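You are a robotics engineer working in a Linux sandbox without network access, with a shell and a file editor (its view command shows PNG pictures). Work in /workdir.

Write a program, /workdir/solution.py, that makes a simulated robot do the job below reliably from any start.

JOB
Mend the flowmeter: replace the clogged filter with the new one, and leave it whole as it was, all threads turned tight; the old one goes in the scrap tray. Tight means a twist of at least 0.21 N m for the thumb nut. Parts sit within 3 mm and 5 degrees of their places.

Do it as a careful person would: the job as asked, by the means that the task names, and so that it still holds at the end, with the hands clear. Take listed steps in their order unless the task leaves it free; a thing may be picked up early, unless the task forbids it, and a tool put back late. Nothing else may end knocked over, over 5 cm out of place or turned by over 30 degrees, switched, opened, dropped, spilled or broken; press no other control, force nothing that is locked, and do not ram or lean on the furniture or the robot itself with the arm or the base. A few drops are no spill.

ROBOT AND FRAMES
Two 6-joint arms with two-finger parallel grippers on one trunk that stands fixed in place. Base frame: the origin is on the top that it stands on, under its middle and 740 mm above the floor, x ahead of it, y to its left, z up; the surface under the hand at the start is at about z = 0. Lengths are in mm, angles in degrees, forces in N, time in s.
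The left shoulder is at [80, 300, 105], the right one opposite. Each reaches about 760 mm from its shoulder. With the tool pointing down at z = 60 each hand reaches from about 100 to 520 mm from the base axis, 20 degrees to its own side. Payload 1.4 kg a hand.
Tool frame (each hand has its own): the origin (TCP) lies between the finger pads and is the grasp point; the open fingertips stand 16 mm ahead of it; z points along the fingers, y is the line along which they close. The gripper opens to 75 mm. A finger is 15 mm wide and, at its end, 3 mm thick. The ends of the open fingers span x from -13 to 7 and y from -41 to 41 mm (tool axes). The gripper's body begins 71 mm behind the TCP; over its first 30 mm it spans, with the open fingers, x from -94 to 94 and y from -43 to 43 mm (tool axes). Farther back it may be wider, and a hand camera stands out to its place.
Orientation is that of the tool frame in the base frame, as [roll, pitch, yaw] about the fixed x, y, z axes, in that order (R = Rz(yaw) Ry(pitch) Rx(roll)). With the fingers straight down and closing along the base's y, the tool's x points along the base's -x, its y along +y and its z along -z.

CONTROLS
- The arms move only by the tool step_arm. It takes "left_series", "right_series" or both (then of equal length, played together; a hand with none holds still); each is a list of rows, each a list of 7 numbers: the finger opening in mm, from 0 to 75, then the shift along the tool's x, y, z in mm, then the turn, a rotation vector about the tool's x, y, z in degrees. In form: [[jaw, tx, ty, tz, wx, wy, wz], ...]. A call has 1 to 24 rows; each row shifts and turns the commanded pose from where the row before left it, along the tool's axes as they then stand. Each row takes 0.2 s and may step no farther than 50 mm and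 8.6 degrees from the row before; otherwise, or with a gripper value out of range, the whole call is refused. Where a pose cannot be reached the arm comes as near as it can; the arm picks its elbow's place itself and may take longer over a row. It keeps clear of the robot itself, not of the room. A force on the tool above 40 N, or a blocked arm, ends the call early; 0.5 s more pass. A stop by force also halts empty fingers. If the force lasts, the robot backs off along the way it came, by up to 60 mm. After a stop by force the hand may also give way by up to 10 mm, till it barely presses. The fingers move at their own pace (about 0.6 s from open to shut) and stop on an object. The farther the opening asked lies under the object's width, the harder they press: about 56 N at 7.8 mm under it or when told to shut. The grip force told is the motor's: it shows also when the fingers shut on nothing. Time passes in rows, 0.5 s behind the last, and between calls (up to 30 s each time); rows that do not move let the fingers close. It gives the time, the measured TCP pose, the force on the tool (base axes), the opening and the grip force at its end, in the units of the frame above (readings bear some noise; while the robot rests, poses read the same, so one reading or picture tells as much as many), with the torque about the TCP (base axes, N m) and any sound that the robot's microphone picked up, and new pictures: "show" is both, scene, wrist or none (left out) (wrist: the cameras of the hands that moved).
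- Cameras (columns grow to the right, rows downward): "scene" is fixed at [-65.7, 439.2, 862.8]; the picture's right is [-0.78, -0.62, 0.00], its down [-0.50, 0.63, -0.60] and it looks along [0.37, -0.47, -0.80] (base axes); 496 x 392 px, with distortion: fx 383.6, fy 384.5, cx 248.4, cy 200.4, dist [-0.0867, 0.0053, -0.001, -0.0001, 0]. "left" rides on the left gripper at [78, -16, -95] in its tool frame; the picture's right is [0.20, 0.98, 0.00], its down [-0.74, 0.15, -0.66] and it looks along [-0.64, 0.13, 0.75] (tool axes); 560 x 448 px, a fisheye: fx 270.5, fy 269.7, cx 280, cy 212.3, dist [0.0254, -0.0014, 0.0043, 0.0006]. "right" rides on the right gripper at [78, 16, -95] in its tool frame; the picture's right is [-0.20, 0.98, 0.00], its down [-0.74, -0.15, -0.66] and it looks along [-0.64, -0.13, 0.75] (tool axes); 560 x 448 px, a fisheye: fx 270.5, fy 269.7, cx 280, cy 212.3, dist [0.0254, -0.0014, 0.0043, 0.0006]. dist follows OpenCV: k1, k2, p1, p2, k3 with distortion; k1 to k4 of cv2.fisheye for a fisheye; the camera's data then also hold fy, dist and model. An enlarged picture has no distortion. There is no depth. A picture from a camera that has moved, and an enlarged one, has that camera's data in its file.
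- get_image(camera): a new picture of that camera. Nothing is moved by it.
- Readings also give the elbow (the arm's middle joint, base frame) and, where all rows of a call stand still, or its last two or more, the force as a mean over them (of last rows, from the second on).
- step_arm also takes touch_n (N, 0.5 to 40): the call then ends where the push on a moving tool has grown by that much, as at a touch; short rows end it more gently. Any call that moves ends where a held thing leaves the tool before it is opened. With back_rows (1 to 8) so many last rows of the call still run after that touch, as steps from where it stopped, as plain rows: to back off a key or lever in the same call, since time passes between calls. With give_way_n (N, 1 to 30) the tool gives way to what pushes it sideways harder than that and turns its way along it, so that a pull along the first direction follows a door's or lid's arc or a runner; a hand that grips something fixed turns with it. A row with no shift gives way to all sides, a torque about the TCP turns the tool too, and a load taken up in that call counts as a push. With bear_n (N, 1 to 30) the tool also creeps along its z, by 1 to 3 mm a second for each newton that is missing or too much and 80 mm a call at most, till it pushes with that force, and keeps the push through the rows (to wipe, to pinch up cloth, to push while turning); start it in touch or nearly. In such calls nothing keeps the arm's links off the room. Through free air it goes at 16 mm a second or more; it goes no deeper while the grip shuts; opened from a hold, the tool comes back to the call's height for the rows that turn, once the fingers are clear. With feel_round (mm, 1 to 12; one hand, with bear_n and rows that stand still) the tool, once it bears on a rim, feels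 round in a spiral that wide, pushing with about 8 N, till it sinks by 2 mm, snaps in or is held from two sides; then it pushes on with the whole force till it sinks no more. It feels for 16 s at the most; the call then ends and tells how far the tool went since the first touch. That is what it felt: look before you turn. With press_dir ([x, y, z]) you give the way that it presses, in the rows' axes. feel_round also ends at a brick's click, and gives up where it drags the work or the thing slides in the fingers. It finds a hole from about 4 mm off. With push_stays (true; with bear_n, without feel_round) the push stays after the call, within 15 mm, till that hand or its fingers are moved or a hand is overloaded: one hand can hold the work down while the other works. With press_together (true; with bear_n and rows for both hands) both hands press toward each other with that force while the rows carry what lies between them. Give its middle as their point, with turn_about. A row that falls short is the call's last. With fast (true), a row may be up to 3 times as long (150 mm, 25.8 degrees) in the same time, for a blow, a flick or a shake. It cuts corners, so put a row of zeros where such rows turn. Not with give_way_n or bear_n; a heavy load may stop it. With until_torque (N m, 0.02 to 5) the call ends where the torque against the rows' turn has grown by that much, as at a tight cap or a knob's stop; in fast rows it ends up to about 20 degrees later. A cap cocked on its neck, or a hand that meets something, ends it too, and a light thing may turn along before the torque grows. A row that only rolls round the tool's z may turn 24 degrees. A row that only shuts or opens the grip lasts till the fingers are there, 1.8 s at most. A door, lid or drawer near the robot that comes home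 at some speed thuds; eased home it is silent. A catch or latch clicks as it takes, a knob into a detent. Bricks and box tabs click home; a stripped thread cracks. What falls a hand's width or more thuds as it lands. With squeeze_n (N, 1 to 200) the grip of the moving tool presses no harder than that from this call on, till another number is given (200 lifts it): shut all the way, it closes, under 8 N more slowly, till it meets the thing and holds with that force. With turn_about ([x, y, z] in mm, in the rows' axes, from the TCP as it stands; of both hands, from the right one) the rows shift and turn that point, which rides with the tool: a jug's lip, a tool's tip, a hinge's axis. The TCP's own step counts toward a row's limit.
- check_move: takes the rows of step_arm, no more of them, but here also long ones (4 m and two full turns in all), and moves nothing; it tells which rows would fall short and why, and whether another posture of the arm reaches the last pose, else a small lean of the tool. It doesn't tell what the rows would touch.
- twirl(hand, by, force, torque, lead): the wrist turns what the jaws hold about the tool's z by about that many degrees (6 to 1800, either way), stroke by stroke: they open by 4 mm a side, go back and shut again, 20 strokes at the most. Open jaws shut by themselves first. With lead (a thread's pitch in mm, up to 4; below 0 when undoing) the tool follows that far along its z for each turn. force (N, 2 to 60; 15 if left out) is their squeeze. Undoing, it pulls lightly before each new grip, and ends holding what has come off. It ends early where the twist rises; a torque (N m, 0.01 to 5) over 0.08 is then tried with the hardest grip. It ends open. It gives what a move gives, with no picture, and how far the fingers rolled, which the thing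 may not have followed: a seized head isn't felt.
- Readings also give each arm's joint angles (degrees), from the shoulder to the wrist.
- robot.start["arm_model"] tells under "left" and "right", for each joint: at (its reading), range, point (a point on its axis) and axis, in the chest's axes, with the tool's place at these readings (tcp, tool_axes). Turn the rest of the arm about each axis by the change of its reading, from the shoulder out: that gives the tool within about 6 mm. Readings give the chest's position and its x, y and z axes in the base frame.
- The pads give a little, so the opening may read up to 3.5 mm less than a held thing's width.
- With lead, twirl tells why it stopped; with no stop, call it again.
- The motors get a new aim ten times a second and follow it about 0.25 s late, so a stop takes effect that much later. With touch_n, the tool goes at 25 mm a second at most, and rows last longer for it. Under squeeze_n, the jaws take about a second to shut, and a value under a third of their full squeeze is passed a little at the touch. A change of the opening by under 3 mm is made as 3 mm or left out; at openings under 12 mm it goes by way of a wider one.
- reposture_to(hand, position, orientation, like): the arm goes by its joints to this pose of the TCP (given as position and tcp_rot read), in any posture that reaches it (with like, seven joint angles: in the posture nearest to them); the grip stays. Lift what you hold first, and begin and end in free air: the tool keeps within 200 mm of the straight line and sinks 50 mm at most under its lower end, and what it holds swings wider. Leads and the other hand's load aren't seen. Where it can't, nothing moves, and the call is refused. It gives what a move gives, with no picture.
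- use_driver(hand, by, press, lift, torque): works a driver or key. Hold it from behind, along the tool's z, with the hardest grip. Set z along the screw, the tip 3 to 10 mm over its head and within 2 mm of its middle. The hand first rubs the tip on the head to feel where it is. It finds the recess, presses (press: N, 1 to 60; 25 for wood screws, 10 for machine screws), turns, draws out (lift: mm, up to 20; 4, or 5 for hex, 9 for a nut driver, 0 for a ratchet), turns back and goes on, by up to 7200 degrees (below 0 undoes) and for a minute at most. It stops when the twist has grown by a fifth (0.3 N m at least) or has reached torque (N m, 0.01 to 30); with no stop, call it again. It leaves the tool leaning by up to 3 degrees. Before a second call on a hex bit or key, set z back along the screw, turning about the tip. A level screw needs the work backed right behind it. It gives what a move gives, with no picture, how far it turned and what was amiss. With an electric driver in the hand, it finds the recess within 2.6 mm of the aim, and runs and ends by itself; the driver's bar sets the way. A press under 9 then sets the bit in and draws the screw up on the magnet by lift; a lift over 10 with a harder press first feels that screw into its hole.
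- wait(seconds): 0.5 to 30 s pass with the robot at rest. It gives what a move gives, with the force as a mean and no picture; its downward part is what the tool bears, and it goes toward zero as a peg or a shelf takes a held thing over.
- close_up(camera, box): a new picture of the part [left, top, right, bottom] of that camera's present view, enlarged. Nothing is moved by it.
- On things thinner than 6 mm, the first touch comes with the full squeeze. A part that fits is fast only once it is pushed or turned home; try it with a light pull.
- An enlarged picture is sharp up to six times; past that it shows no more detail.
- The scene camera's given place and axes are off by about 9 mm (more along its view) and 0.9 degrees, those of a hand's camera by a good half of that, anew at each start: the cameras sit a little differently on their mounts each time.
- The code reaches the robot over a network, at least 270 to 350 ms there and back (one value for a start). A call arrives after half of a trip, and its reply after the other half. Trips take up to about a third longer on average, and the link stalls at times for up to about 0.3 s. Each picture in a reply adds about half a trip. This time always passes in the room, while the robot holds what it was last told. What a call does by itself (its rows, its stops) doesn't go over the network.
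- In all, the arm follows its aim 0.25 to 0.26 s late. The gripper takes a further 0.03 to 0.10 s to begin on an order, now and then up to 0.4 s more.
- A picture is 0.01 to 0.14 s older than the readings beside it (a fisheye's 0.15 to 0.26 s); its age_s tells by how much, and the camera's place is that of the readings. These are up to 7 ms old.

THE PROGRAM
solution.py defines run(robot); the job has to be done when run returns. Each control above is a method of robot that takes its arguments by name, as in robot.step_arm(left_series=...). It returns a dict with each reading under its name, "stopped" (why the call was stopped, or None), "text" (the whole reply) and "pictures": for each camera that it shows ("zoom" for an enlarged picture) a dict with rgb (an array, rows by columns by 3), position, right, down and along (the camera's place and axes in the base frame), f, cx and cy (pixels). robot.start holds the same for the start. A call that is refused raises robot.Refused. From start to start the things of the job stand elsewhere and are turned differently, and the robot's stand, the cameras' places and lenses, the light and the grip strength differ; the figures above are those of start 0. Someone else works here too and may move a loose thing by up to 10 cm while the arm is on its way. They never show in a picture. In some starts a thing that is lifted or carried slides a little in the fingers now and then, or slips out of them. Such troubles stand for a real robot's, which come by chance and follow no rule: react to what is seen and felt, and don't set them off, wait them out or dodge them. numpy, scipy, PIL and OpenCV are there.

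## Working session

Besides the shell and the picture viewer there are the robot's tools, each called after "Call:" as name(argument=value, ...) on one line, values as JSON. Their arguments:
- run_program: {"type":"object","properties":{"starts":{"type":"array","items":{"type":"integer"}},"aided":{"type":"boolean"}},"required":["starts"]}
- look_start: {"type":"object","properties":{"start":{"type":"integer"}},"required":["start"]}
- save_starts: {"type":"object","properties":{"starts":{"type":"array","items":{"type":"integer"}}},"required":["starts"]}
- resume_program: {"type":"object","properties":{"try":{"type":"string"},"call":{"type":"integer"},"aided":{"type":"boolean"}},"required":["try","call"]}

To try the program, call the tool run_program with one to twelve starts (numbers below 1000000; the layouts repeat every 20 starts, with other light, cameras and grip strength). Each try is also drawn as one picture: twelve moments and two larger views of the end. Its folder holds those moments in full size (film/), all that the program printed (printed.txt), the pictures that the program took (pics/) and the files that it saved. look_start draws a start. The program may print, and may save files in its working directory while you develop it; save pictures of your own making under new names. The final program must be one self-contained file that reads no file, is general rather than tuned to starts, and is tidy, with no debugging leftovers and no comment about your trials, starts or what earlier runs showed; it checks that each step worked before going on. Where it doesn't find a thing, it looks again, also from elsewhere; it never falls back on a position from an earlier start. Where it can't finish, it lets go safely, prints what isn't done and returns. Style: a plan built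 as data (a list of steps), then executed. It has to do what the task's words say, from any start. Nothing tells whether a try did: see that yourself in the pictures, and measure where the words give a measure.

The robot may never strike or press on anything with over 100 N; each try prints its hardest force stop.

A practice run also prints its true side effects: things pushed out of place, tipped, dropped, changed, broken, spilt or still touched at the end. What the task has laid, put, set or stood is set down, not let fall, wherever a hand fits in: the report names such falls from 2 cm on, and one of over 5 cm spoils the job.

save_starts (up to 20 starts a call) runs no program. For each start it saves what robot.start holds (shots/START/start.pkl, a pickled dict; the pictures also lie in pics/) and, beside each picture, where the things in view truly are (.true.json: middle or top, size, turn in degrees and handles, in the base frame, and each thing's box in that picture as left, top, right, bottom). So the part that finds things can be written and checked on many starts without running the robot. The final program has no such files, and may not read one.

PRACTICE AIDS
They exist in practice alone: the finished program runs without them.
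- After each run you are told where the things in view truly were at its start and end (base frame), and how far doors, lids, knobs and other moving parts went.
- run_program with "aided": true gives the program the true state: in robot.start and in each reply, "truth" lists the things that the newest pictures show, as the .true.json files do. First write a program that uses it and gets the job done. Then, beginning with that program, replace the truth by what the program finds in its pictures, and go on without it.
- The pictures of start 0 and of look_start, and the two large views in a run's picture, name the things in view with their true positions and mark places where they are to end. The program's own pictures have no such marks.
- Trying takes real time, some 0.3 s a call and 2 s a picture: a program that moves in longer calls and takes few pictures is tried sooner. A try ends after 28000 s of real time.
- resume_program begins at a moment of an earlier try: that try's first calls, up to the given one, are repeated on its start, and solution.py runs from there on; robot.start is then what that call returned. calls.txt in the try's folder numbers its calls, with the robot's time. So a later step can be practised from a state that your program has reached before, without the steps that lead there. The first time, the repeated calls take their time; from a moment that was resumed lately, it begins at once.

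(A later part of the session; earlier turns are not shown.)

```bash
cd /workdir && cat src/5_place.py
```

```text
# ---------------------------------------------------------------- the workplace

SWINGS = np.arange(-120, 121, 5)  # headings of the tool, from the line between the arm's foot and the work
TILTS = range(-35, 51, 5)
TIPPING_TILTS, TIPPING_SWING = (45, -36), 80  # as near to a quarter turn as the table lets the gripper come
HEADROOM = 15  # kept to all things on the way
CRUISE = 90  # kept to the table on long ways, since loose things may have been moved


class Workplace:
    """Knows where things are, looks for them, and moves the hands among them."""

    def __init__(self, robot):
        self.scene = Camera(robot, "scene")
        self.hands = [Hand(robot, side) for side in FOOT]
        self.hand = self.hands[0]  # the one at work
        self.posts = Part("robot", POSTS, frame())
        self.body = Part("flowmeter", BODY, frame(), fixed=True)
        self.nuts = [Part(f"thumb nut {k + 1}", NUT, frame([*stud, LUG_TOP]), fixed=True,
                          seat=(*stud, THREAD_TOP), entry=STUD_TOP - THREAD_TOP, waist=6.5, face=(6.5, 11.5, UPRIGHT))
                     for k, stud in enumerate(STUDS)]
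        self.nozzle = Part("inlet nozzle", NOZZLE, frame([0, 0, DISC_TOP]), fixed=True, period=120,
                           seat=(0, 0, DISC_TOP), entry=52, keep_yaw=True, waist=45, squeeze=45)
        self.straightener = Part("flow straightener", STRAIGHTENER, frame([0, 0, 74]),
                                 seat=(0, 0, 74), entry=4, keep_yaw=True, waist=12, face=(3, 13, INVERTED))
        self.old_filter = Part("clogged filter", OLD_FILTER, frame([0, 0, 50]), seat=(0, 0, 50), entry=6, waist=10.5)
        self.new_filter = Part("new filter", NEW_FILTER, seat=(0, 0, 50), entry=6, waist=10.5, face=(16, 22, INVERTED))
        self.tray = Part("scrap tray", TRAY, period=180)
        self.parts = [self.posts, self.body, *self.nuts, self.nozzle, self.straightener,
                      self.old_filter, self.new_filter, self.tray]

    def standing(self, *but):
        return [part for part in self.parts if part.pose is not None and part not in (*but, self.hand.held)]

    def solids(self, *but):
        return [solid for part in self.standing(*but) for solid in part.placed()]

    def bodies(self, camera, *but):
        """What a camera has before it, as (solids, pose in the camera) pairs."""
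        return camera.riders(*but) + [(self.solids(*but), camera.view)]

    # -- moving about

    def room(self, hand, tips, tilt, gap, solids, lifts=(0,), slope=np.eye(3)):
        """For each swing, the room to spare (in mm and degrees) with the fingertips at a point and above it."""
        headings = hand.heading_to(tips) + SWINGS
        room = np.array([min(hand.margin(raised(reach_pose(tips, heading, tilt, slope), lift)) for lift in lifts)
                         for heading in headings], float)
        room = np.minimum(room, length(tips[:2] - hand.foot[:2, 3]) - 165 + 0.2 * tips[2] - 2 * min(tilt + 10, 0))
        points = apply(reach_pose([0, 0, 0], 0, tilt), hand_points(gap))
        near = [solid for solid in solids if solid.distance(np.asarray(tips)) < 170]
        if (room > 0).any():
            turned = np.array([points @ (slope @ rz(heading)).T for heading in headings[room > 0]])
            room[room > 0] = np.minimum(room[room > 0], clearance(turned + tips, near))
        return room

    def travel(self, goal):
        """Goes to a pose, no higher than it takes to clear everything on the way."""
        hand, solids = self.hand, self.solids()
        points = hand_points(hand.jaw)
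        if hand.held:
            points = np.vstack([points, apply(hand.hold, hand.held.points)])
        ends = [hand.aim, goal]
        heights = [apply(pose, points)[:, 2].min() for pose in ends]
        lowest = max(min(heights), CRUISE * (length(goal[:2, 3] - hand.aim[:2, 3]) > 70))
        for height in np.arange(lowest, max(lowest + 1, 260), 8):
            way = hand.way(*(hand.eased(raised(pose, max(height - z, 0))) for pose, z in zip(ends, heights)))
            if all(clearance(apply(pose, points), solids) >= HEADROOM for pose in way) and self.allowed(way):
                break
        if height > heights[0]:
            hand.rise(height - heights[0])
        hand.move(way[::-4][::-1] + [hand.eased(pose) for pose in line(way[-1], goal, 25)[:-1]] + [goal])

    def hover(self, inward, swing=0):
        """Holds the hand high near its foot, with the arm and the tool turned so far toward the other arm."""
        hand = self.hand
        arm, tool = bearing(hand.foot[:, 0]) + np.array([inward, inward + swing]) * (-1 if hand.side == "left" else 1)
        self.travel(hand.eased(reach_pose(hand.foot[:3, 3] + [*polar(230, arm), 70], tool, 0)))

    def rest(self):
        self.hover(-60)

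    def move_robot(self, motion, hands):
        """Corrects where the robot is thought to stand."""
        self.posts.pose = motion @ self.posts.pose
        for hand in hands:
            hand.anchor = motion @ hand.anchor

    def nearer_hand(self):
        return min(self.hands, key=lambda hand: length(hand.foot[:2, 3]) - 40 * (hand.side == "left"))

    def usable_hands(self):
        return [self.hand] + [hand for hand in self.hands if hand is not self.hand and not self.hand.held]

    def switch(self, hand):
        if hand is not self.hand:
            self.rest()
            self.hand = hand

    def use(self, hand):
        """Makes this the working hand, and calibrates it the first time."""
        self.switch(hand)
        if hand.calibrated:
            return
        hand.grip(75)
        for inward in (-60, -30, 0):
            self.hover(inward)
            if hand.calibrate_mount():
                break
        else:
            raise Failed(f"the {hand.side} camera does not see its fingers")
        seen = 0
        for swing, back, height in ((0, 70, 175), (60, 60, 165), (-60, 60, 165), (0, 30, 150)):
            heading = hand.heading_to([0, 0]) + swing
            self.travel(hand.eased(reach_pose([*polar(-back, heading), height], heading, 0)))
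            if self.look_at_meter():
                seen += 1
            elif not seen and (meter := self.spot_meter(hand)) is not None:
                hand.anchor = frame([*-(inverse(hand.view) @ meter)[:2, 3], 0]) @ hand.anchor
        if seen < 3:
            raise Failed(f"the {hand.side} camera does not see the meter")
        hand.calibrated = True

    def allowed(self, poses, slack=0):
        """Whether the robot leaves the working hand room along some poses, even if it strays by `slack` mm."""
        toward = min((post.at - pose[:2, 3] for post in self.posts.placed() for pose in poses), key=length)
        return length(toward) > 260 or self.hand.allows([frame([*slack * unit(toward), -slack / 3]) @ pose for pose in poses])

    def approachable(self, pose):
        """Whether the working hand may come down to a pose from above."""
        try:
            return self.allowed([self.hand.eased(raised(pose, height)) for height in np.linspace(54, 0, 10)], 9)
        except Failed:
            return False

    def best(self, options, enough):
        """Chooses a hand, and the choice of most worth among its (worth, poses, choice) options.

        The other hand is asked only if the working one offers less than `enough`.
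        """
        @cache
        def ranked(hand, calibrated):
            return sorted(options(hand), key=lambda option: (hand.shuns(option[1]), -option[0]))

        def offer(hand):
            return max((option[0] for option in ranked(hand, hand.calibrated)), default=-np.inf)

        hands = self.usable_hands()
        for hand in hands if offer(self.hand) >= enough else sorted(hands, key=offer, reverse=True):
            if offer(hand) > -np.inf:
                self.use(hand)
                for _, poses, choice in ranked(hand, True)[:150]:
                    if all(map(self.approachable, poses)):
                        return choice
        raise OutOfReach("neither hand can get there")

    # -- measuring

    def look_at_meter(self):
        """Corrects the hand's idea of where it is. Tells whether the meter was seen well."""
        hand, picture = self.hand, self.hand.picture()
        fixed = [part for part in self.parts if part.fixed]
        solids, others = [solid for part in fixed for solid in part.placed()], self.bodies(hand, *fixed)
        slopes = hand.slopes(hand.errors)
        for slack in (1, 4):
            doubt = slopes @ hand.doubt @ slopes.T + np.linalg.inv(spread(slack, 0.3 * slack))
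            search = 2.5 * np.sqrt(np.trace(doubt[:3, :3]) / 3) * picture.focal[0] / length(hand.view[:3, 3])
            found = fit(picture, solids, hand.view, others, np.linalg.inv(2 * doubt), np.clip(search, 6, 50))
            if search > 12:
                found = fit(picture, solids, found.pose, others, np.linalg.inv(2 * doubt), 8)
            if found.share > 0.62:
                hand.correct(found)
                return True
        return False

    def sight(self, part, camera, guess, doubt=3, yaws=(0,), share=0.58):
        """Measures a part at rest that may be within about `doubt` mm of a guess, and turned by one of some yaws."""
        middle = apply(guess, [0, 0, part.height / 2])
        picture = camera.picture(middle, part.radius + part.height / 2 + 3 * doubt)
        search = min(2.5 * doubt * picture.focal[0] / length(apply(camera.view, middle)), 60)
        others, known = self.bodies(camera, part), spread([doubt, doubt, 3], [1, 1, 10 if part.unsure else doubt])
        guess = camera.view @ (level(guess) if part.unsure else guess)

        def fitted(posture, yaws):
            guesses = (guess @ frame(axes=rz(yaw)) for yaw in yaws)
            return best_fit(picture, tumbled(part.shape, posture), guesses, others, known, search)

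        fits = [(1, posture, fitted(posture, yaws)) for posture in part.postures]
        if part.unsure:
            fits += [(0.8, posture, fit_fallen(picture, tumbled(part.shape, posture), guess, others, part.period))
                     for posture in part.postures]
            fits += [] if part.period else [(1, LYING, fitted(LYING, range(0, 360, 30)))]
        odds, posture, found = max(fits, key=lambda entry: entry[0] * entry[2].share * entry[2].merit)
        pose, twins = inverse(camera.view) @ found.pose, (other for other in self.standing(part) if other.shape is part.shape)
        if found.share < share - 0.06 * (part.unsure and part.period > 0) or found.count <= 30 or lean(pose) > 50:
            return False
        if any(twin.is_at(pose[:3, 3], part.radius) for twin in twins):
            return False
        part.pose = pose if odds < 1 and lean(pose) > 4 else level(pose)
        part.assume(posture)
        if part.unsure and part.face and posture != LYING:
            part.judge_face(picture, found.pose)
        return True

    def check_hold(self):
        """Measures how the held part sits in the fingers."""
        hand, part = self.hand, self.hand.held
        picture = hand.picture(apply(hand.pose @ hand.hold, [0, 0, part.height / 2]), part.radius + part.height / 2 + 10)
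        axes = np.kron(np.eye(2), hand.hold[:3, :3])
        known, found = axes.T @ spread([3, 0.7, 3], [1, 4, 1]) @ axes, Fit(None)
        for slid in (0, 6, -6, *range(12, int(part.height - part.grip_height) + 6, 6)):
            if found.share < 0.75:
                guess = hand.mount @ hand.hold @ frame([0, 0, -slid])
                found = max(found, fit(picture, part.solids, guess, self.bodies(hand, part), known, 30),
                            key=lambda found: found.merit)
        if found.share > 0.5:
            hand.hold = inverse(hand.mount) @ found.pose
        return found.share > 0.5

    def visible(self, part, hand, pose):
        """How many points of a part's outline a hand's camera would see from a pose."""
        view = hand.mount @ inverse(pose)
        return len(Outline(hand.lens, part.solids, view @ part.pose, [(self.solids(part), view)]).points)

    def inspect(self, part):
        """Looks at a part from close by, and from other sides if it is not where it should be."""
        tried, above = [], max(30, 0.8 * part.radius)

        def views(hand):
            tips, solids = part.pose[:3, 3] + [0, 0, part.height + above], self.solids()
            for tilt in range(-35, 56, 15):
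                for swing in SWINGS[::4][self.room(hand, tips, tilt, hand.jaw, solids)[::4] > 3]:
                    pose = reach_pose(tips, hand.heading_to(tips) + swing, tilt)
                    if all(abs(swing - other) > 45 for other in tried):
                        effort = abs(hand.solve(pose) - hand.angles).max() / 200 + abs(tilt - 15) / 100
                        yield np.log(self.visible(part, hand, pose) + 1) - effort, [pose], (pose, swing)

        for _ in range(3):
            try:
                pose, swing = self.best(views, 1)
            except OutOfReach:
                above += 40
                continue
            self.travel(pose)
            if length(pose[:2, 3]) < 120:
                self.look_at_meter()
            if self.sight(part, self.hand, part.pose):
                part.unsure = part.leans
                return True
            tried = [] if self.spot(part, self.hand) else tried + [swing]
        return False

    # -- searching

    def viewpoints(self):
        """The cameras to search with, each brought to a new place in turn."""
        self.rest()
        yield self.scene
        for hand in self.usable_hands():
            for inward, swing in ((45, 0), (0, 80), (0, 0), (-45, 0), (30, -80)):
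                self.switch(hand)
                self.hover(inward, swing)
                yield hand
                yield self.scene

    def spot(self, part, camera):
        """Searches a camera's whole view for a part."""
        yaw = 0 if part.pose is None else bearing(part.pose[:, 0])
        yaws = np.arange(-part.period / 2, part.period / 2 + 1, 15)
        ground = [other for other in (self.body, self.nozzle, self.tray) if other in self.standing(part)]
        allowed = np.all([length(GRID - other.pose[:2, 3]) > other.width / 2 for other in self.standing(part)
                          if other.seat and other not in ground], 0)
        odds = allowed if part.pose is None else allowed / (1 + (length(GRID - part.pose[:2, 3]) / 350) ** 4)
        ground = [solid for other in ground for solid in other.placed()]
        picture = camera.picture()
        for posture in part.postures:
            for guess in likely_poses(picture, camera.view, tumbled(part.shape, posture), yaw + yaws, ground, odds):
                if self.sight(part, camera, frame(guess[:3, 3], rz(yaw)), 10, yaws, 0.58 if part.period else 0.7):
                    part.pose[2, 3] = part.pose[2, 3] if part.leans else guess[2, 3]
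                    return True
        return False

    def locate(self, part):
        """Measures a part from close by, after a search if it is not where it was."""
        if not self.inspect(part) and not any(self.spot(part, camera) and self.inspect(part) for camera in self.viewpoints()):
            part.unsure = part.seat is not None
            raise Failed(f"the {part.name} is not to be seen")

    def spot_meter(self, camera):
        """Searches a camera's whole view for the meter. Returns its pose in the camera's frame, if it is there."""
        solids = [solid for part in self.parts if part.fixed for solid in part.placed()]
        for guess in likely_poses(camera.picture(), camera.view, solids, range(0, 90, 15)):
            picture, known = camera.picture(apply(guess, [0, 0, 50]), 170), spread([15, 15, 8], [1, 1, 8])
            search = min(20 * picture.focal[0] / length(apply(camera.view, guess[:3, 3])), 40)
            guesses = (camera.view @ guess @ frame(axes=rz(quarter)) for quarter in range(0, 360, 90))
            found = best_fit(picture, solids, guesses, camera.riders(), known, search)
            if found.share > 0.62:
                return found.pose
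        return None

    def bare_place(self, part, cost, need, lane=0):
        """The place of least cost that is seen to be bare for `need` mm round it, and as much along a lane through it."""
        def along(distances):
            cells = [(GRID + share * lane - GRID[0, 0]) / CELL for share in np.linspace(-1.3, 0.9, 6)]
            return np.min([map_coordinates(distances, cell.transpose(2, 0, 1), order=0) for cell in cells], 0)

        cost = np.where(along(np.min([solid.distance(TABLE) for solid in self.solids(part)], 0)) > need, cost, np.inf)
        bare = length(GRID - part.pose[:2, 3]) < part.radius + part.height
        for looks, camera in enumerate(self.viewpoints()):
            bare |= camera.picture().hues(apply(camera.view, TABLE)) == GREEN
            free = along(distance_transform_edt(binary_closing(bare, np.ones((3, 3)))) * CELL) > need - 10
            if cost.min(where=free, initial=np.inf) < cost.min() + 40 * (looks + 1):
                return np.unravel_index(np.where(free, cost, np.inf).argmin(), cost.shape)
        raise Failed(f"there is no free place for the {part.name}")

    def free_spot(self, part):
        """A place for a part, within easy reach and on the robot's side of the meter if it can be."""
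        back = inverse(self.nearer_hand().foot)
        away = apply(back, TABLE)[..., :2]
        cost = length(GRID) + abs(length(away) - 320) / 2 + 3 * np.maximum(away[..., 0] - back[0, 3], 0)
        cost[(abs(length(away) - 345) > 125) | (away[..., 0] < 80)] = np.inf
        return frame(TABLE[self.bare_place(part, cost, max(part.radius + 25, 80))])

    def tipping_site(self, part):
        """A place near a part where a hand has room to swing along the x axis."""
        left, right = (GRID - hand.foot[:2, 3] for hand in self.hands)
        away = np.where((length(left) < length(right))[..., None], left, right)
        across, cost = unit(away) @ rz(-TIPPING_SWING)[:2, :2], length(GRID - part.pose[:2, 3]) + length(GRID) / 2
        cost[(abs(length(away) - 292) > 72) | (away @ self.posts.pose[:2, 0] < 40)] = np.inf
        cell = self.bare_place(part, cost, 58, 90 * across)
        return frame(TABLE[cell], rz(bearing(across[cell])))
```

```bash
cd /workdir && cat src/6_job.py src/7_plan.py
```

```text
# ---------------------------------------------------------------- the job

NUDGES = [(0, 0, 0), (0, 0, 0), (0.8, 0.8, 1.5), (-0.8, -0.8, -1.5)]  # x, y, yaw
TIGHT = 0.32  # N m beyond the arm's own friction, with a reserve over the 0.21 N m asked for
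BACKLASH = 8  # of each stroke, lost in the soft joints


class Job(Workplace):
    # -- carrying

    def let_go(self, part):
        hand = self.hand
        hand.held = None
        hand.grip(part.gap)
        hand.rise(part.height - part.grip_height + HEADROOM + 4)
        if abs(hand.lag).max() > 1.2:
            hand.synchronise()

    def take(self, part, goal, entry, keep_yaw):
        """Lifts a part in a grip that also suits its goal. Returns the goal, turned to suit the grip."""
        lying, yaw = part.posture == LYING, bearing(part.pose[:, 0])
        lift = 10 + max(part.seat[2] + part.entry - part.pose[2, 3], 0) * part.over_seat
        ends = [(apply(pose, [0, 0, part.grip_height]), (0, up), leaning(pose))
                for pose, up in ((part.pose, lift), (goal, entry + 10))]

        def misfit(before, after):
            return wrapped(bearing(goal[:, 0]) - yaw - after + before, 180 if lying else 360) * keep_yaw

        def grips(hand):
            solids = self.solids(part)
            before, after = (hand.heading_to(tips) + SWINGS for tips, *_ in ends)
            for tilt in TILTS:
                taking, giving = (self.room(hand, tips, tilt, part.gap, solids, *rest) for tips, *rest in ends)
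                least = np.minimum(taking[:, None], giving)
                worth = np.minimum(least, 8) - (abs(SWINGS)[:, None] + abs(SWINGS)) / 90 - abs(tilt - 15) / 15
                worth[(least < 1.5) | (abs(misfit(before[:, None], after)) > 2.6)] = -np.inf
                worth[lying & (abs(wrapped(before - yaw, 180)) > 8)] = -np.inf
                for i, j in enumerate(worth.argmax(1)):
                    if worth[i, j] > -np.inf and (i % 3 == 0 or worth[i, j] == worth.max()):
                        poses = [reach_pose(tips, heading, tilt, slope)
                                 for (tips, _, slope), heading in zip(ends, (before[i], after[j]))]
                        yield worth[i, j], poses, (tilt, before[i], after[j])

        tilt, before, after = self.best(grips, 2)
        self.lift(part, before, tilt, lift)
        return frame(goal[:3, 3], rz(bearing(goal[:, 0]) if keep_yaw and not lying else yaw + after - before))

    def fetch(self, part, goal, entry, keep_yaw):
        """Takes a part for a goal. If no hand reaches both ends, it is handed over by way of the table."""
        try:
            return self.take(part, goal, entry, keep_yaw)
        except OutOfReach:
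            self.set_aside(part, self.free_spot(part))
            return self.take(part, goal, entry, keep_yaw)

    def lift(self, part, heading, tilt, rise):
        def grip_at(pose, height):
            return reach_pose(apply(pose, [0, 0, height]), heading, tilt, leaning(pose))

        hand = self.hand
        hand.grip(part.gap)
        self.travel(hand.eased(grip_at(part.pose, part.height + HEADROOM + 2)))
        if length(part.pose[:2, 3]) < 120:
            self.look_at_meter()
        if not self.sight(part, hand, part.pose) and self.visible(part, hand, hand.pose) > 40:
            raise Failed(f"the {part.name} is no longer where it was")
        pose = grip_at(part.pose, part.grip_height)
        hand.ease_down(pose, part.pose[:3, 2])
        hand.grip(0, part.squeeze)
        if abs(hand.sense("finger_gap") - part.width + 1.5) > 3.5:
            raise Failed(f"the fingers did not close on the {part.name}")
        hold, height = inverse(hand.pose) @ part.pose, hand.pose[2, 3]
        hold[1, 3] = 0
        if part.leans and part.over_seat:
            pose = grip_at(level(part.pose), part.grip_height + part.radius * length(part.pose[:2, 2]) - 5)
        hand.slide(raised(pose, 11), 4)
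        if part.over_seat and hand.pose[2, 3] < height + 2.5:
            hand.slide(pose)
            raise Failed(f"the {part.name} does not come off")
        part.fixed = part.fallen = False
        hand.held, hand.hold, hand.origin = part, hold, level(part.pose)
        for step in np.linspace(11, rise + 3, int(rise / 15) + 2)[1:]:
            hand.slide(raised(pose, step), 5, learn=0.7)

    def press_down(self, pose, height, near):
        """Goes on down with a light push until the tool stops. Returns its height over a pose."""
        hand, push = self.hand, 7
        while height > -6:
            hand.slide(raised(pose, height - (push if height > near else 5)), 3)
            last, height = height, hand.pose[2, 3] - pose[2, 3]
            if last - height < 2:
                if height < near or push > 7:
                    break
                push = 11
        return height

    def put(self, goal, entry):
        """Sets the held part down at its goal; where it meets a rim, it is lifted and tried again."""
        hand, part = self.hand, self.hand.held
        self.check_hold()
        self.travel(hand.eased(raised(goal @ inverse(hand.hold), entry + HEADROOM + 2)))
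        lag, near = hand.lag, min(0.6 * entry, 4) if entry else 3.5 + length(goal[:2, 3]) / 100
        for x, y, yaw in NUDGES:
            if length(goal[:2, 3]) < 120:
                self.look_at_meter()
            self.check_hold()
            pose = goal @ frame([x, y, 0], rz(yaw)) @ inverse(hand.hold)
            hand.ease_down(raised(pose, entry + 4))
            height = self.press_down(pose, entry + 4, near)
            if height < near:
                hand.slide(raised(pose, height - 1))
                part.pose = level(hand.pose @ hand.hold)
                return self.let_go(part)
            hand.lag = lag
            hand.slide(raised(pose, entry + HEADROOM + 8), 5)
        raise Failed(f"the {part.name} does not go down to its place")

    def lies_at(self, part, goal, within):
        """Looks whether a part is at a place; if it is not, finds out where it is."""
        if length(goal[:2, 3]) < 120 and length(self.hand.pose[:2, 3]) < 150:
            self.look_at_meter()
        if part.unsure or not (self.sight(part, self.hand, part.pose) and part.is_at(goal[:3, 3], within)):
            self.locate(part)
        return part.is_at(goal[:3, 3], within)

    def check_place(self, part, goal, within):
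        posture = part.posture
        if not self.lies_at(part, goal, within) or part.posture != posture:
            raise Failed(f"the {part.name} is not in its place")

    def set_aside(self, part, goal):
        self.put(self.take(part, goal, 0, False), 0)
        self.check_place(part, goal, 8)

    def tip_over(self, part, site):
        """Gives a tumbled part a quarter turn toward upright, swinging the tool along the site's x axis."""
        heading, foot_first = bearing(site[:, 0]), part.posture == INVERTED or part.pose[:, 0] @ site[:, 0] > 0
        tilts = TIPPING_TILTS[::1 if foot_first else -1]
        poses = [reach_pose(apply(site, [0, 0, part.grip_height]), heading, tilt) for tilt in tilts]
        self.best(lambda hand: [(1, poses, None)] if min(map(hand.margin, poses)) > 0 else [], 1)
        part.pose = frame(part.pose[:3, 3], rz(heading if foot_first else heading + 180))
        self.lift(part, heading, tilts[0], 20)
        hand, middle = self.hand, frame([0, 0, part.height / 2], ry(-90))
        part.assume(part.posture - 90)
        hand.hold = hand.hold @ middle @ frame([0, 0, -part.height / 2])
        self.check_hold()
        hand.origin = frame(site[:3, 3] + [0, 0, 2], (poses[1] @ hand.hold)[:3, :3])
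        self.put(hand.origin, 0)
        part.unsure = part.posture == UPRIGHT

    def stand_up(self, part):
        """Sets a part on its foot again if it has tumbled."""
        site = None
        for _ in range(6):
            if part.posture == UPRIGHT:
                return
            site = self.tipping_site(part) if site is None else site
            askew = part.posture == LYING and abs(part.pose[:, 1] @ site[:, 0]) > 0.25
            if askew or length(part.pose[:2, 3] - site[:2, 3]) > 15:
                self.put(self.fetch(part, site, 0, part.posture == LYING), 0)
            else:
                self.tip_over(part, site)
            self.locate(part)
        raise Failed(f"the {part.name} does not stand up")

    def park(self, nut):
        if nut.over_seat or not self.lies_at(nut, nut.bay, 8) or nut.posture != UPRIGHT:
            self.stand_up(nut)
            self.set_aside(nut, nut.bay)

    def clear_meter(self):
        """Makes sure that the nuts that wait on the meter are out of the way."""
        for nut in self.nuts:
            if length(nut.pose[:2, 3]) < 120:
                self.park(nut)

    def take_off(self, part):
        goal = self.free_spot(part)
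        self.locate(part)
        if length(part.pose[:2, 3]) < 150:
            if not part.fallen:
                self.clear_meter()
            self.set_aside(part, goal)

    def install(self, part):
        """Lets a part down into its seat."""
        goal = frame(part.seat)
        self.locate(part)
        self.stand_up(part)
        if part.fallen or not part.is_at(part.seat):
            self.put(self.fetch(part, goal, part.entry, part.keep_yaw), part.entry)
            self.check_place(part, goal, 2.5)

    def stack(self, part, below=None):
        """Fits a part into the meter, once the one below it is seen in its place."""
        if not part.is_at(part.seat):
            if length(part.pose[:2, 3]) < 150 and part.fallen:
                self.take_off(part)
            if below:
                self.install(below)
            self.clear_meter()
        self.install(part)
        if part is self.nozzle:
            part.pose, part.fixed = frame(part.seat), True

    def scrap(self, part):
        self.locate(self.tray)
        self.locate(part)
        if part.fallen or not self.in_tray(part):
            if not part.fallen:
                self.clear_meter()
            part.fallen = False
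            goal = self.fetch(part, raised(self.tray.pose, TRAY_FLOOR), 40, False)
            self.locate(self.tray)
            self.put(frame([*self.tray.pose[:2, 3], TRAY_FLOOR], goal[:3, :3]), 0)
            self.locate(self.tray)
            self.locate(part)
        if not self.in_tray(part):
            raise Failed(f"the {part.name} is not in the tray")

    def in_tray(self, part):
        return (abs(apply(inverse(self.tray.pose), part.pose[:3, 3])) < [52, 37, 12]).all()

    # -- threads

    def take_stance(self, nut, direction):
        """Puts the open fingers round a nut where they have the longest stroke. Returns that stroke."""
        nut.fixed, nut.pose[:2, 3] = False, nut.seat[:2]
        tips = apply(nut.pose, [0, 0, nut.grip_height])
        low = np.r_[tips[:2], LUG_TOP + nut.grip_height]

        def strokes(hand):
            for tilt in TILTS:
                free = self.room(hand, low, tilt, nut.width + 8, self.solids(nut), (0, 20)) > 3
                bounds = np.flatnonzero(np.diff(np.r_[0, free, 0])).reshape(-1, 2) - [0, 1]
                for first, last in hand.heading_to(tips) + SWINGS[bounds]:
                    spare = max(last - first - 160, 0) / 2
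                    if last - first >= 25:
                        worth = last - first - 2 * spare - abs(tilt - 20) / 10 + 5 * min(tilt, 0)
                        headings = np.linspace(first + spare, last - spare, 5)[::direction]
                        yield worth, [reach_pose(low, heading, tilt) for heading in headings], (tilt, *headings[[0, -1]])

        tilt, start, end = self.best(strokes, 60)
        hand, pose = self.hand, reach_pose(tips, start, tilt)
        hand.grip(nut.width + 10)
        self.travel(hand.eased(raised(pose, 32)))
        self.look_at_meter()
        hand.ease_down(pose)
        return tilt, start, end

    def arc(self, nut, tilt, start, end, step):
        """The poses of the hand as it swings round a nut."""
        tips = apply(nut.pose, [0, 0, nut.grip_height])
        return [reach_pose(tips, heading, tilt) for heading in np.linspace(start, end, int(abs(end - start) / step) + 2)[1:]]

    def swing_back(self, nut, stance):
        """Lets go of a nut in mid-stroke and returns to the stroke's start."""
        hand, (tilt, start, end) = self.hand, stance
        heading = (start + end) / 2 + wrapped(bearing(hand.pose[:, 1]) - 90 - (start + end) / 2)
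        hand.slide(reach_pose(apply(nut.pose, [0, 0, nut.grip_height]), heading, tilt))
        hand.grip(nut.width + 8)
        hand.move(self.arc(nut, tilt, heading, start, 15))

    def spin(self, nut, stance, turns, squeeze):
        """Turns a nut along its thread, stroke by stroke. On the way down it ends where the fingers slip."""
        hand, (tilt, start, end) = self.hand, stance
        shut, opened, gain = nut.width - 10, nut.width + 8, (abs(end - start) - BACKLASH) / 360
        for _ in range(int(np.ceil(turns / gain))):
            here = hand.command - hand.lag
            nut.pose[2, 3] = np.clip(nut.pose[2, 3] + PITCH * gain * np.sign(end - start), LUG_TOP, THREAD_TOP)
            forth = hand.rows(self.arc(nut, tilt, start, end, 22), shut, 60, 25)
            there = forth[-1][1]
            back = hand.rows(self.arc(nut, tilt, end, start, 22), opened, 60, 25, there)
            stopped = hand.play([(shut, here), *forth, (shut, there), (opened, there), *back], 0.2, fast=True, squeeze_n=squeeze)
            if stopped and SLIPPED not in stopped:
                raise Failed(f"the {hand.side} arm was stopped: {stopped}")
            if stopped:
                self.swing_back(nut, stance)
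                if end < start:
                    return

    def tighten(self, nut, stance):
        """Makes one slow stroke with a hard grip. Tells whether the nut held against it."""
        hand, (tilt, start, end) = self.hand, stance
        heading, twists = start - 8, [0]
        hand.move(self.arc(nut, tilt, start, heading, 4), learn=0)
        friction = max(hand.sense("torque")[2], 0)
        hand.grip(0, 50)
        while not (tight := max(twists) > 1.6 * TIGHT or np.sum(np.array(twists) > TIGHT) > 2) and heading > end:
            heading, last = heading - (7 if twists[-1] < 0.12 else 4), heading
            hand.move(self.arc(nut, tilt, last, heading, 8), learn=0)
            twists.append(hand.sense("torque")[2] - friction)
        self.swing_back(nut, stance)
        return tight

    def remove_nut(self, nut):
        nut.fixed, nut.bay = False, frame([*polar(68, bearing(nut.seat) + 60), DISC_TOP])
        if length(nut.bay[:2, 3] - self.nearer_hand().foot[:2, 3]) < 175:
            nut.bay = self.free_spot(nut)
        self.locate(nut)
        if nut.over_seat:
            self.spin(nut, self.take_stance(nut, 1), (THREAD_TOP - nut.pose[2, 3]) / PITCH + 0.8, 60)
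            self.let_go(nut)
            self.locate(nut)
        self.park(nut)

    def screw_on(self, nut):
        self.locate(nut)
        if not nut.over_seat or nut.posture != UPRIGHT or nut.leans or nut.fallen:
            self.install(nut)
        stance = self.take_stance(nut, -1)
        self.spin(nut, stance, (nut.pose[2, 3] - LUG_TOP) / PITCH + 0.6, 25)
        tight = any(self.tighten(nut, stance) for _ in range(3))
        self.let_go(nut)
        self.check_place(nut, frame([*nut.seat[:2], LUG_TOP]), 2)
        if not tight:
            raise Failed(f"the {nut.name} is not tight yet")
        nut.pose, nut.fixed = frame([*nut.seat[:2], LUG_TOP]), True

    # -- beginning and end

    def raise_hands(self):
        for self.hand in self.hands:
            self.hand.rise(max(180 - self.hand.pose[2, 3], 0))
            self.hand.synchronise()
            self.rest()

    def find_meter(self):
        """Moves the world frame to the meter."""
        for camera in self.viewpoints():
            if (seen := self.spot_meter(camera)) is not None:
                meter = level(inverse(camera.view) @ seen)
                meter[2, 3] = 0
                self.scene.mount = seen if camera is self.scene else self.scene.mount @ meter
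                return self.move_robot(inverse(meter), self.hands)
        raise Failed("the flowmeter is not to be seen")

    def find(self, part):
        if not any(self.spot(part, camera) for camera in self.viewpoints()):
            raise Failed(f"the {part.name} is not to be seen")

    def calibrate(self):
        hand = self.nearer_hand()
        self.use(hand)
        shift = hand.foot[:2, 3] - apply(self.posts.pose, FOOT[hand.side])[:2]
        self.move_robot(frame([*shift, 0]), self.usable_hands()[1:])

    def recover(self, trouble):
        """Empties the hand and gets it clear after a step has failed."""
        hand, part = self.hand, self.hand.held
        if isinstance(trouble, Lost):
            part.pose, hand.held = level(hand.pose @ hand.hold), None
            part.pose[2, 3] = part.seat[2] if part.over_seat else from_above(self.solids(part), part.pose[None, :2, 3])[0][0]
            part.unsure = part.fallen = True
            for nut in self.nuts:
                nut.unsure |= not nut.over_seat and length(nut.pose[:2, 3] - part.pose[:2, 3]) < part.radius + 90
        elif part:
            return self.put(hand.origin, part.entry * (length(hand.origin[:2, 3] - part.seat[:2]) < 6))
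        elif hand.sense("grasp_force") > 5:
            hand.grip(min(hand.sense("finger_gap") + 12, 75))
        hand.rise(40)
        hand.synchronise()
        hand.grip(75)
        if part:
            self.locate(part)

    def drop_out(self):
        """Sets down what the hand still holds, straight below it."""
        hand = self.hand
        hand.play(hand.rows(line(hand.aim, raised(hand.aim, -(hand.pose @ hand.hold)[2, 3] - 5)), hand.jaw), touch_n=6)
        self.let_go(hand.held)


# ---------------------------------------------------------------- the plan

ATTEMPTS = 6


def plan(job):
    """The steps, each as (what it does, action, its arguments...)."""
    return [("raise the hands", job.raise_hands),
            ("find the flowmeter", job.find_meter),
            ("calibrate the nearer arm", job.calibrate),
            *((f"find the {part.name}", job.find, part) for part in (job.new_filter, job.tray)),
            *((f"take off {nut.name}", job.remove_nut, nut) for nut in job.nuts),
            *((f"take off the {part.name}", job.take_off, part) for part in (job.nozzle, job.straightener)),
            ("put the clogged filter in the scrap tray", job.scrap, job.old_filter),
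            ("fit the new filter", job.stack, job.new_filter),
            ("fit the flow straightener", job.stack, job.straightener, job.new_filter),
            ("fit the inlet nozzle", job.stack, job.nozzle, job.straightener),
            *((f"screw {nut.name} on tight", job.screw_on, nut) for nut in job.nuts),
            ("take the hand away", job.rest)]


def attempt(job, action, *arguments):
    """Runs an action. Returns what went wrong, if anything did."""
    try:
        action(*arguments)
    except (Failed, job.scene.robot.Refused) as trouble:
        print(f"Trouble: {trouble}")
        return trouble
    return None


def execute(job, steps):
    """Runs the steps in order, each until it has worked. Returns those that are not done."""
    for index, (_, *step) in enumerate(steps):
        for _ in range(ATTEMPTS):
            trouble = attempt(job, *step)
            if trouble is None:
                break
            for _ in range(2):
                trouble = trouble and attempt(job, job.recover, trouble)
            if job.hand.held:
                attempt(job, job.drop_out)
        else:
            attempt(job, job.rest)
            return steps[index:]
    return []


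def run(robot):
    job = Job(robot)
    undone = execute(job, plan(job))
    print("Not done: " + "; ".join(step[0] for step in undone) if undone else "The flowmeter is mended.")
```

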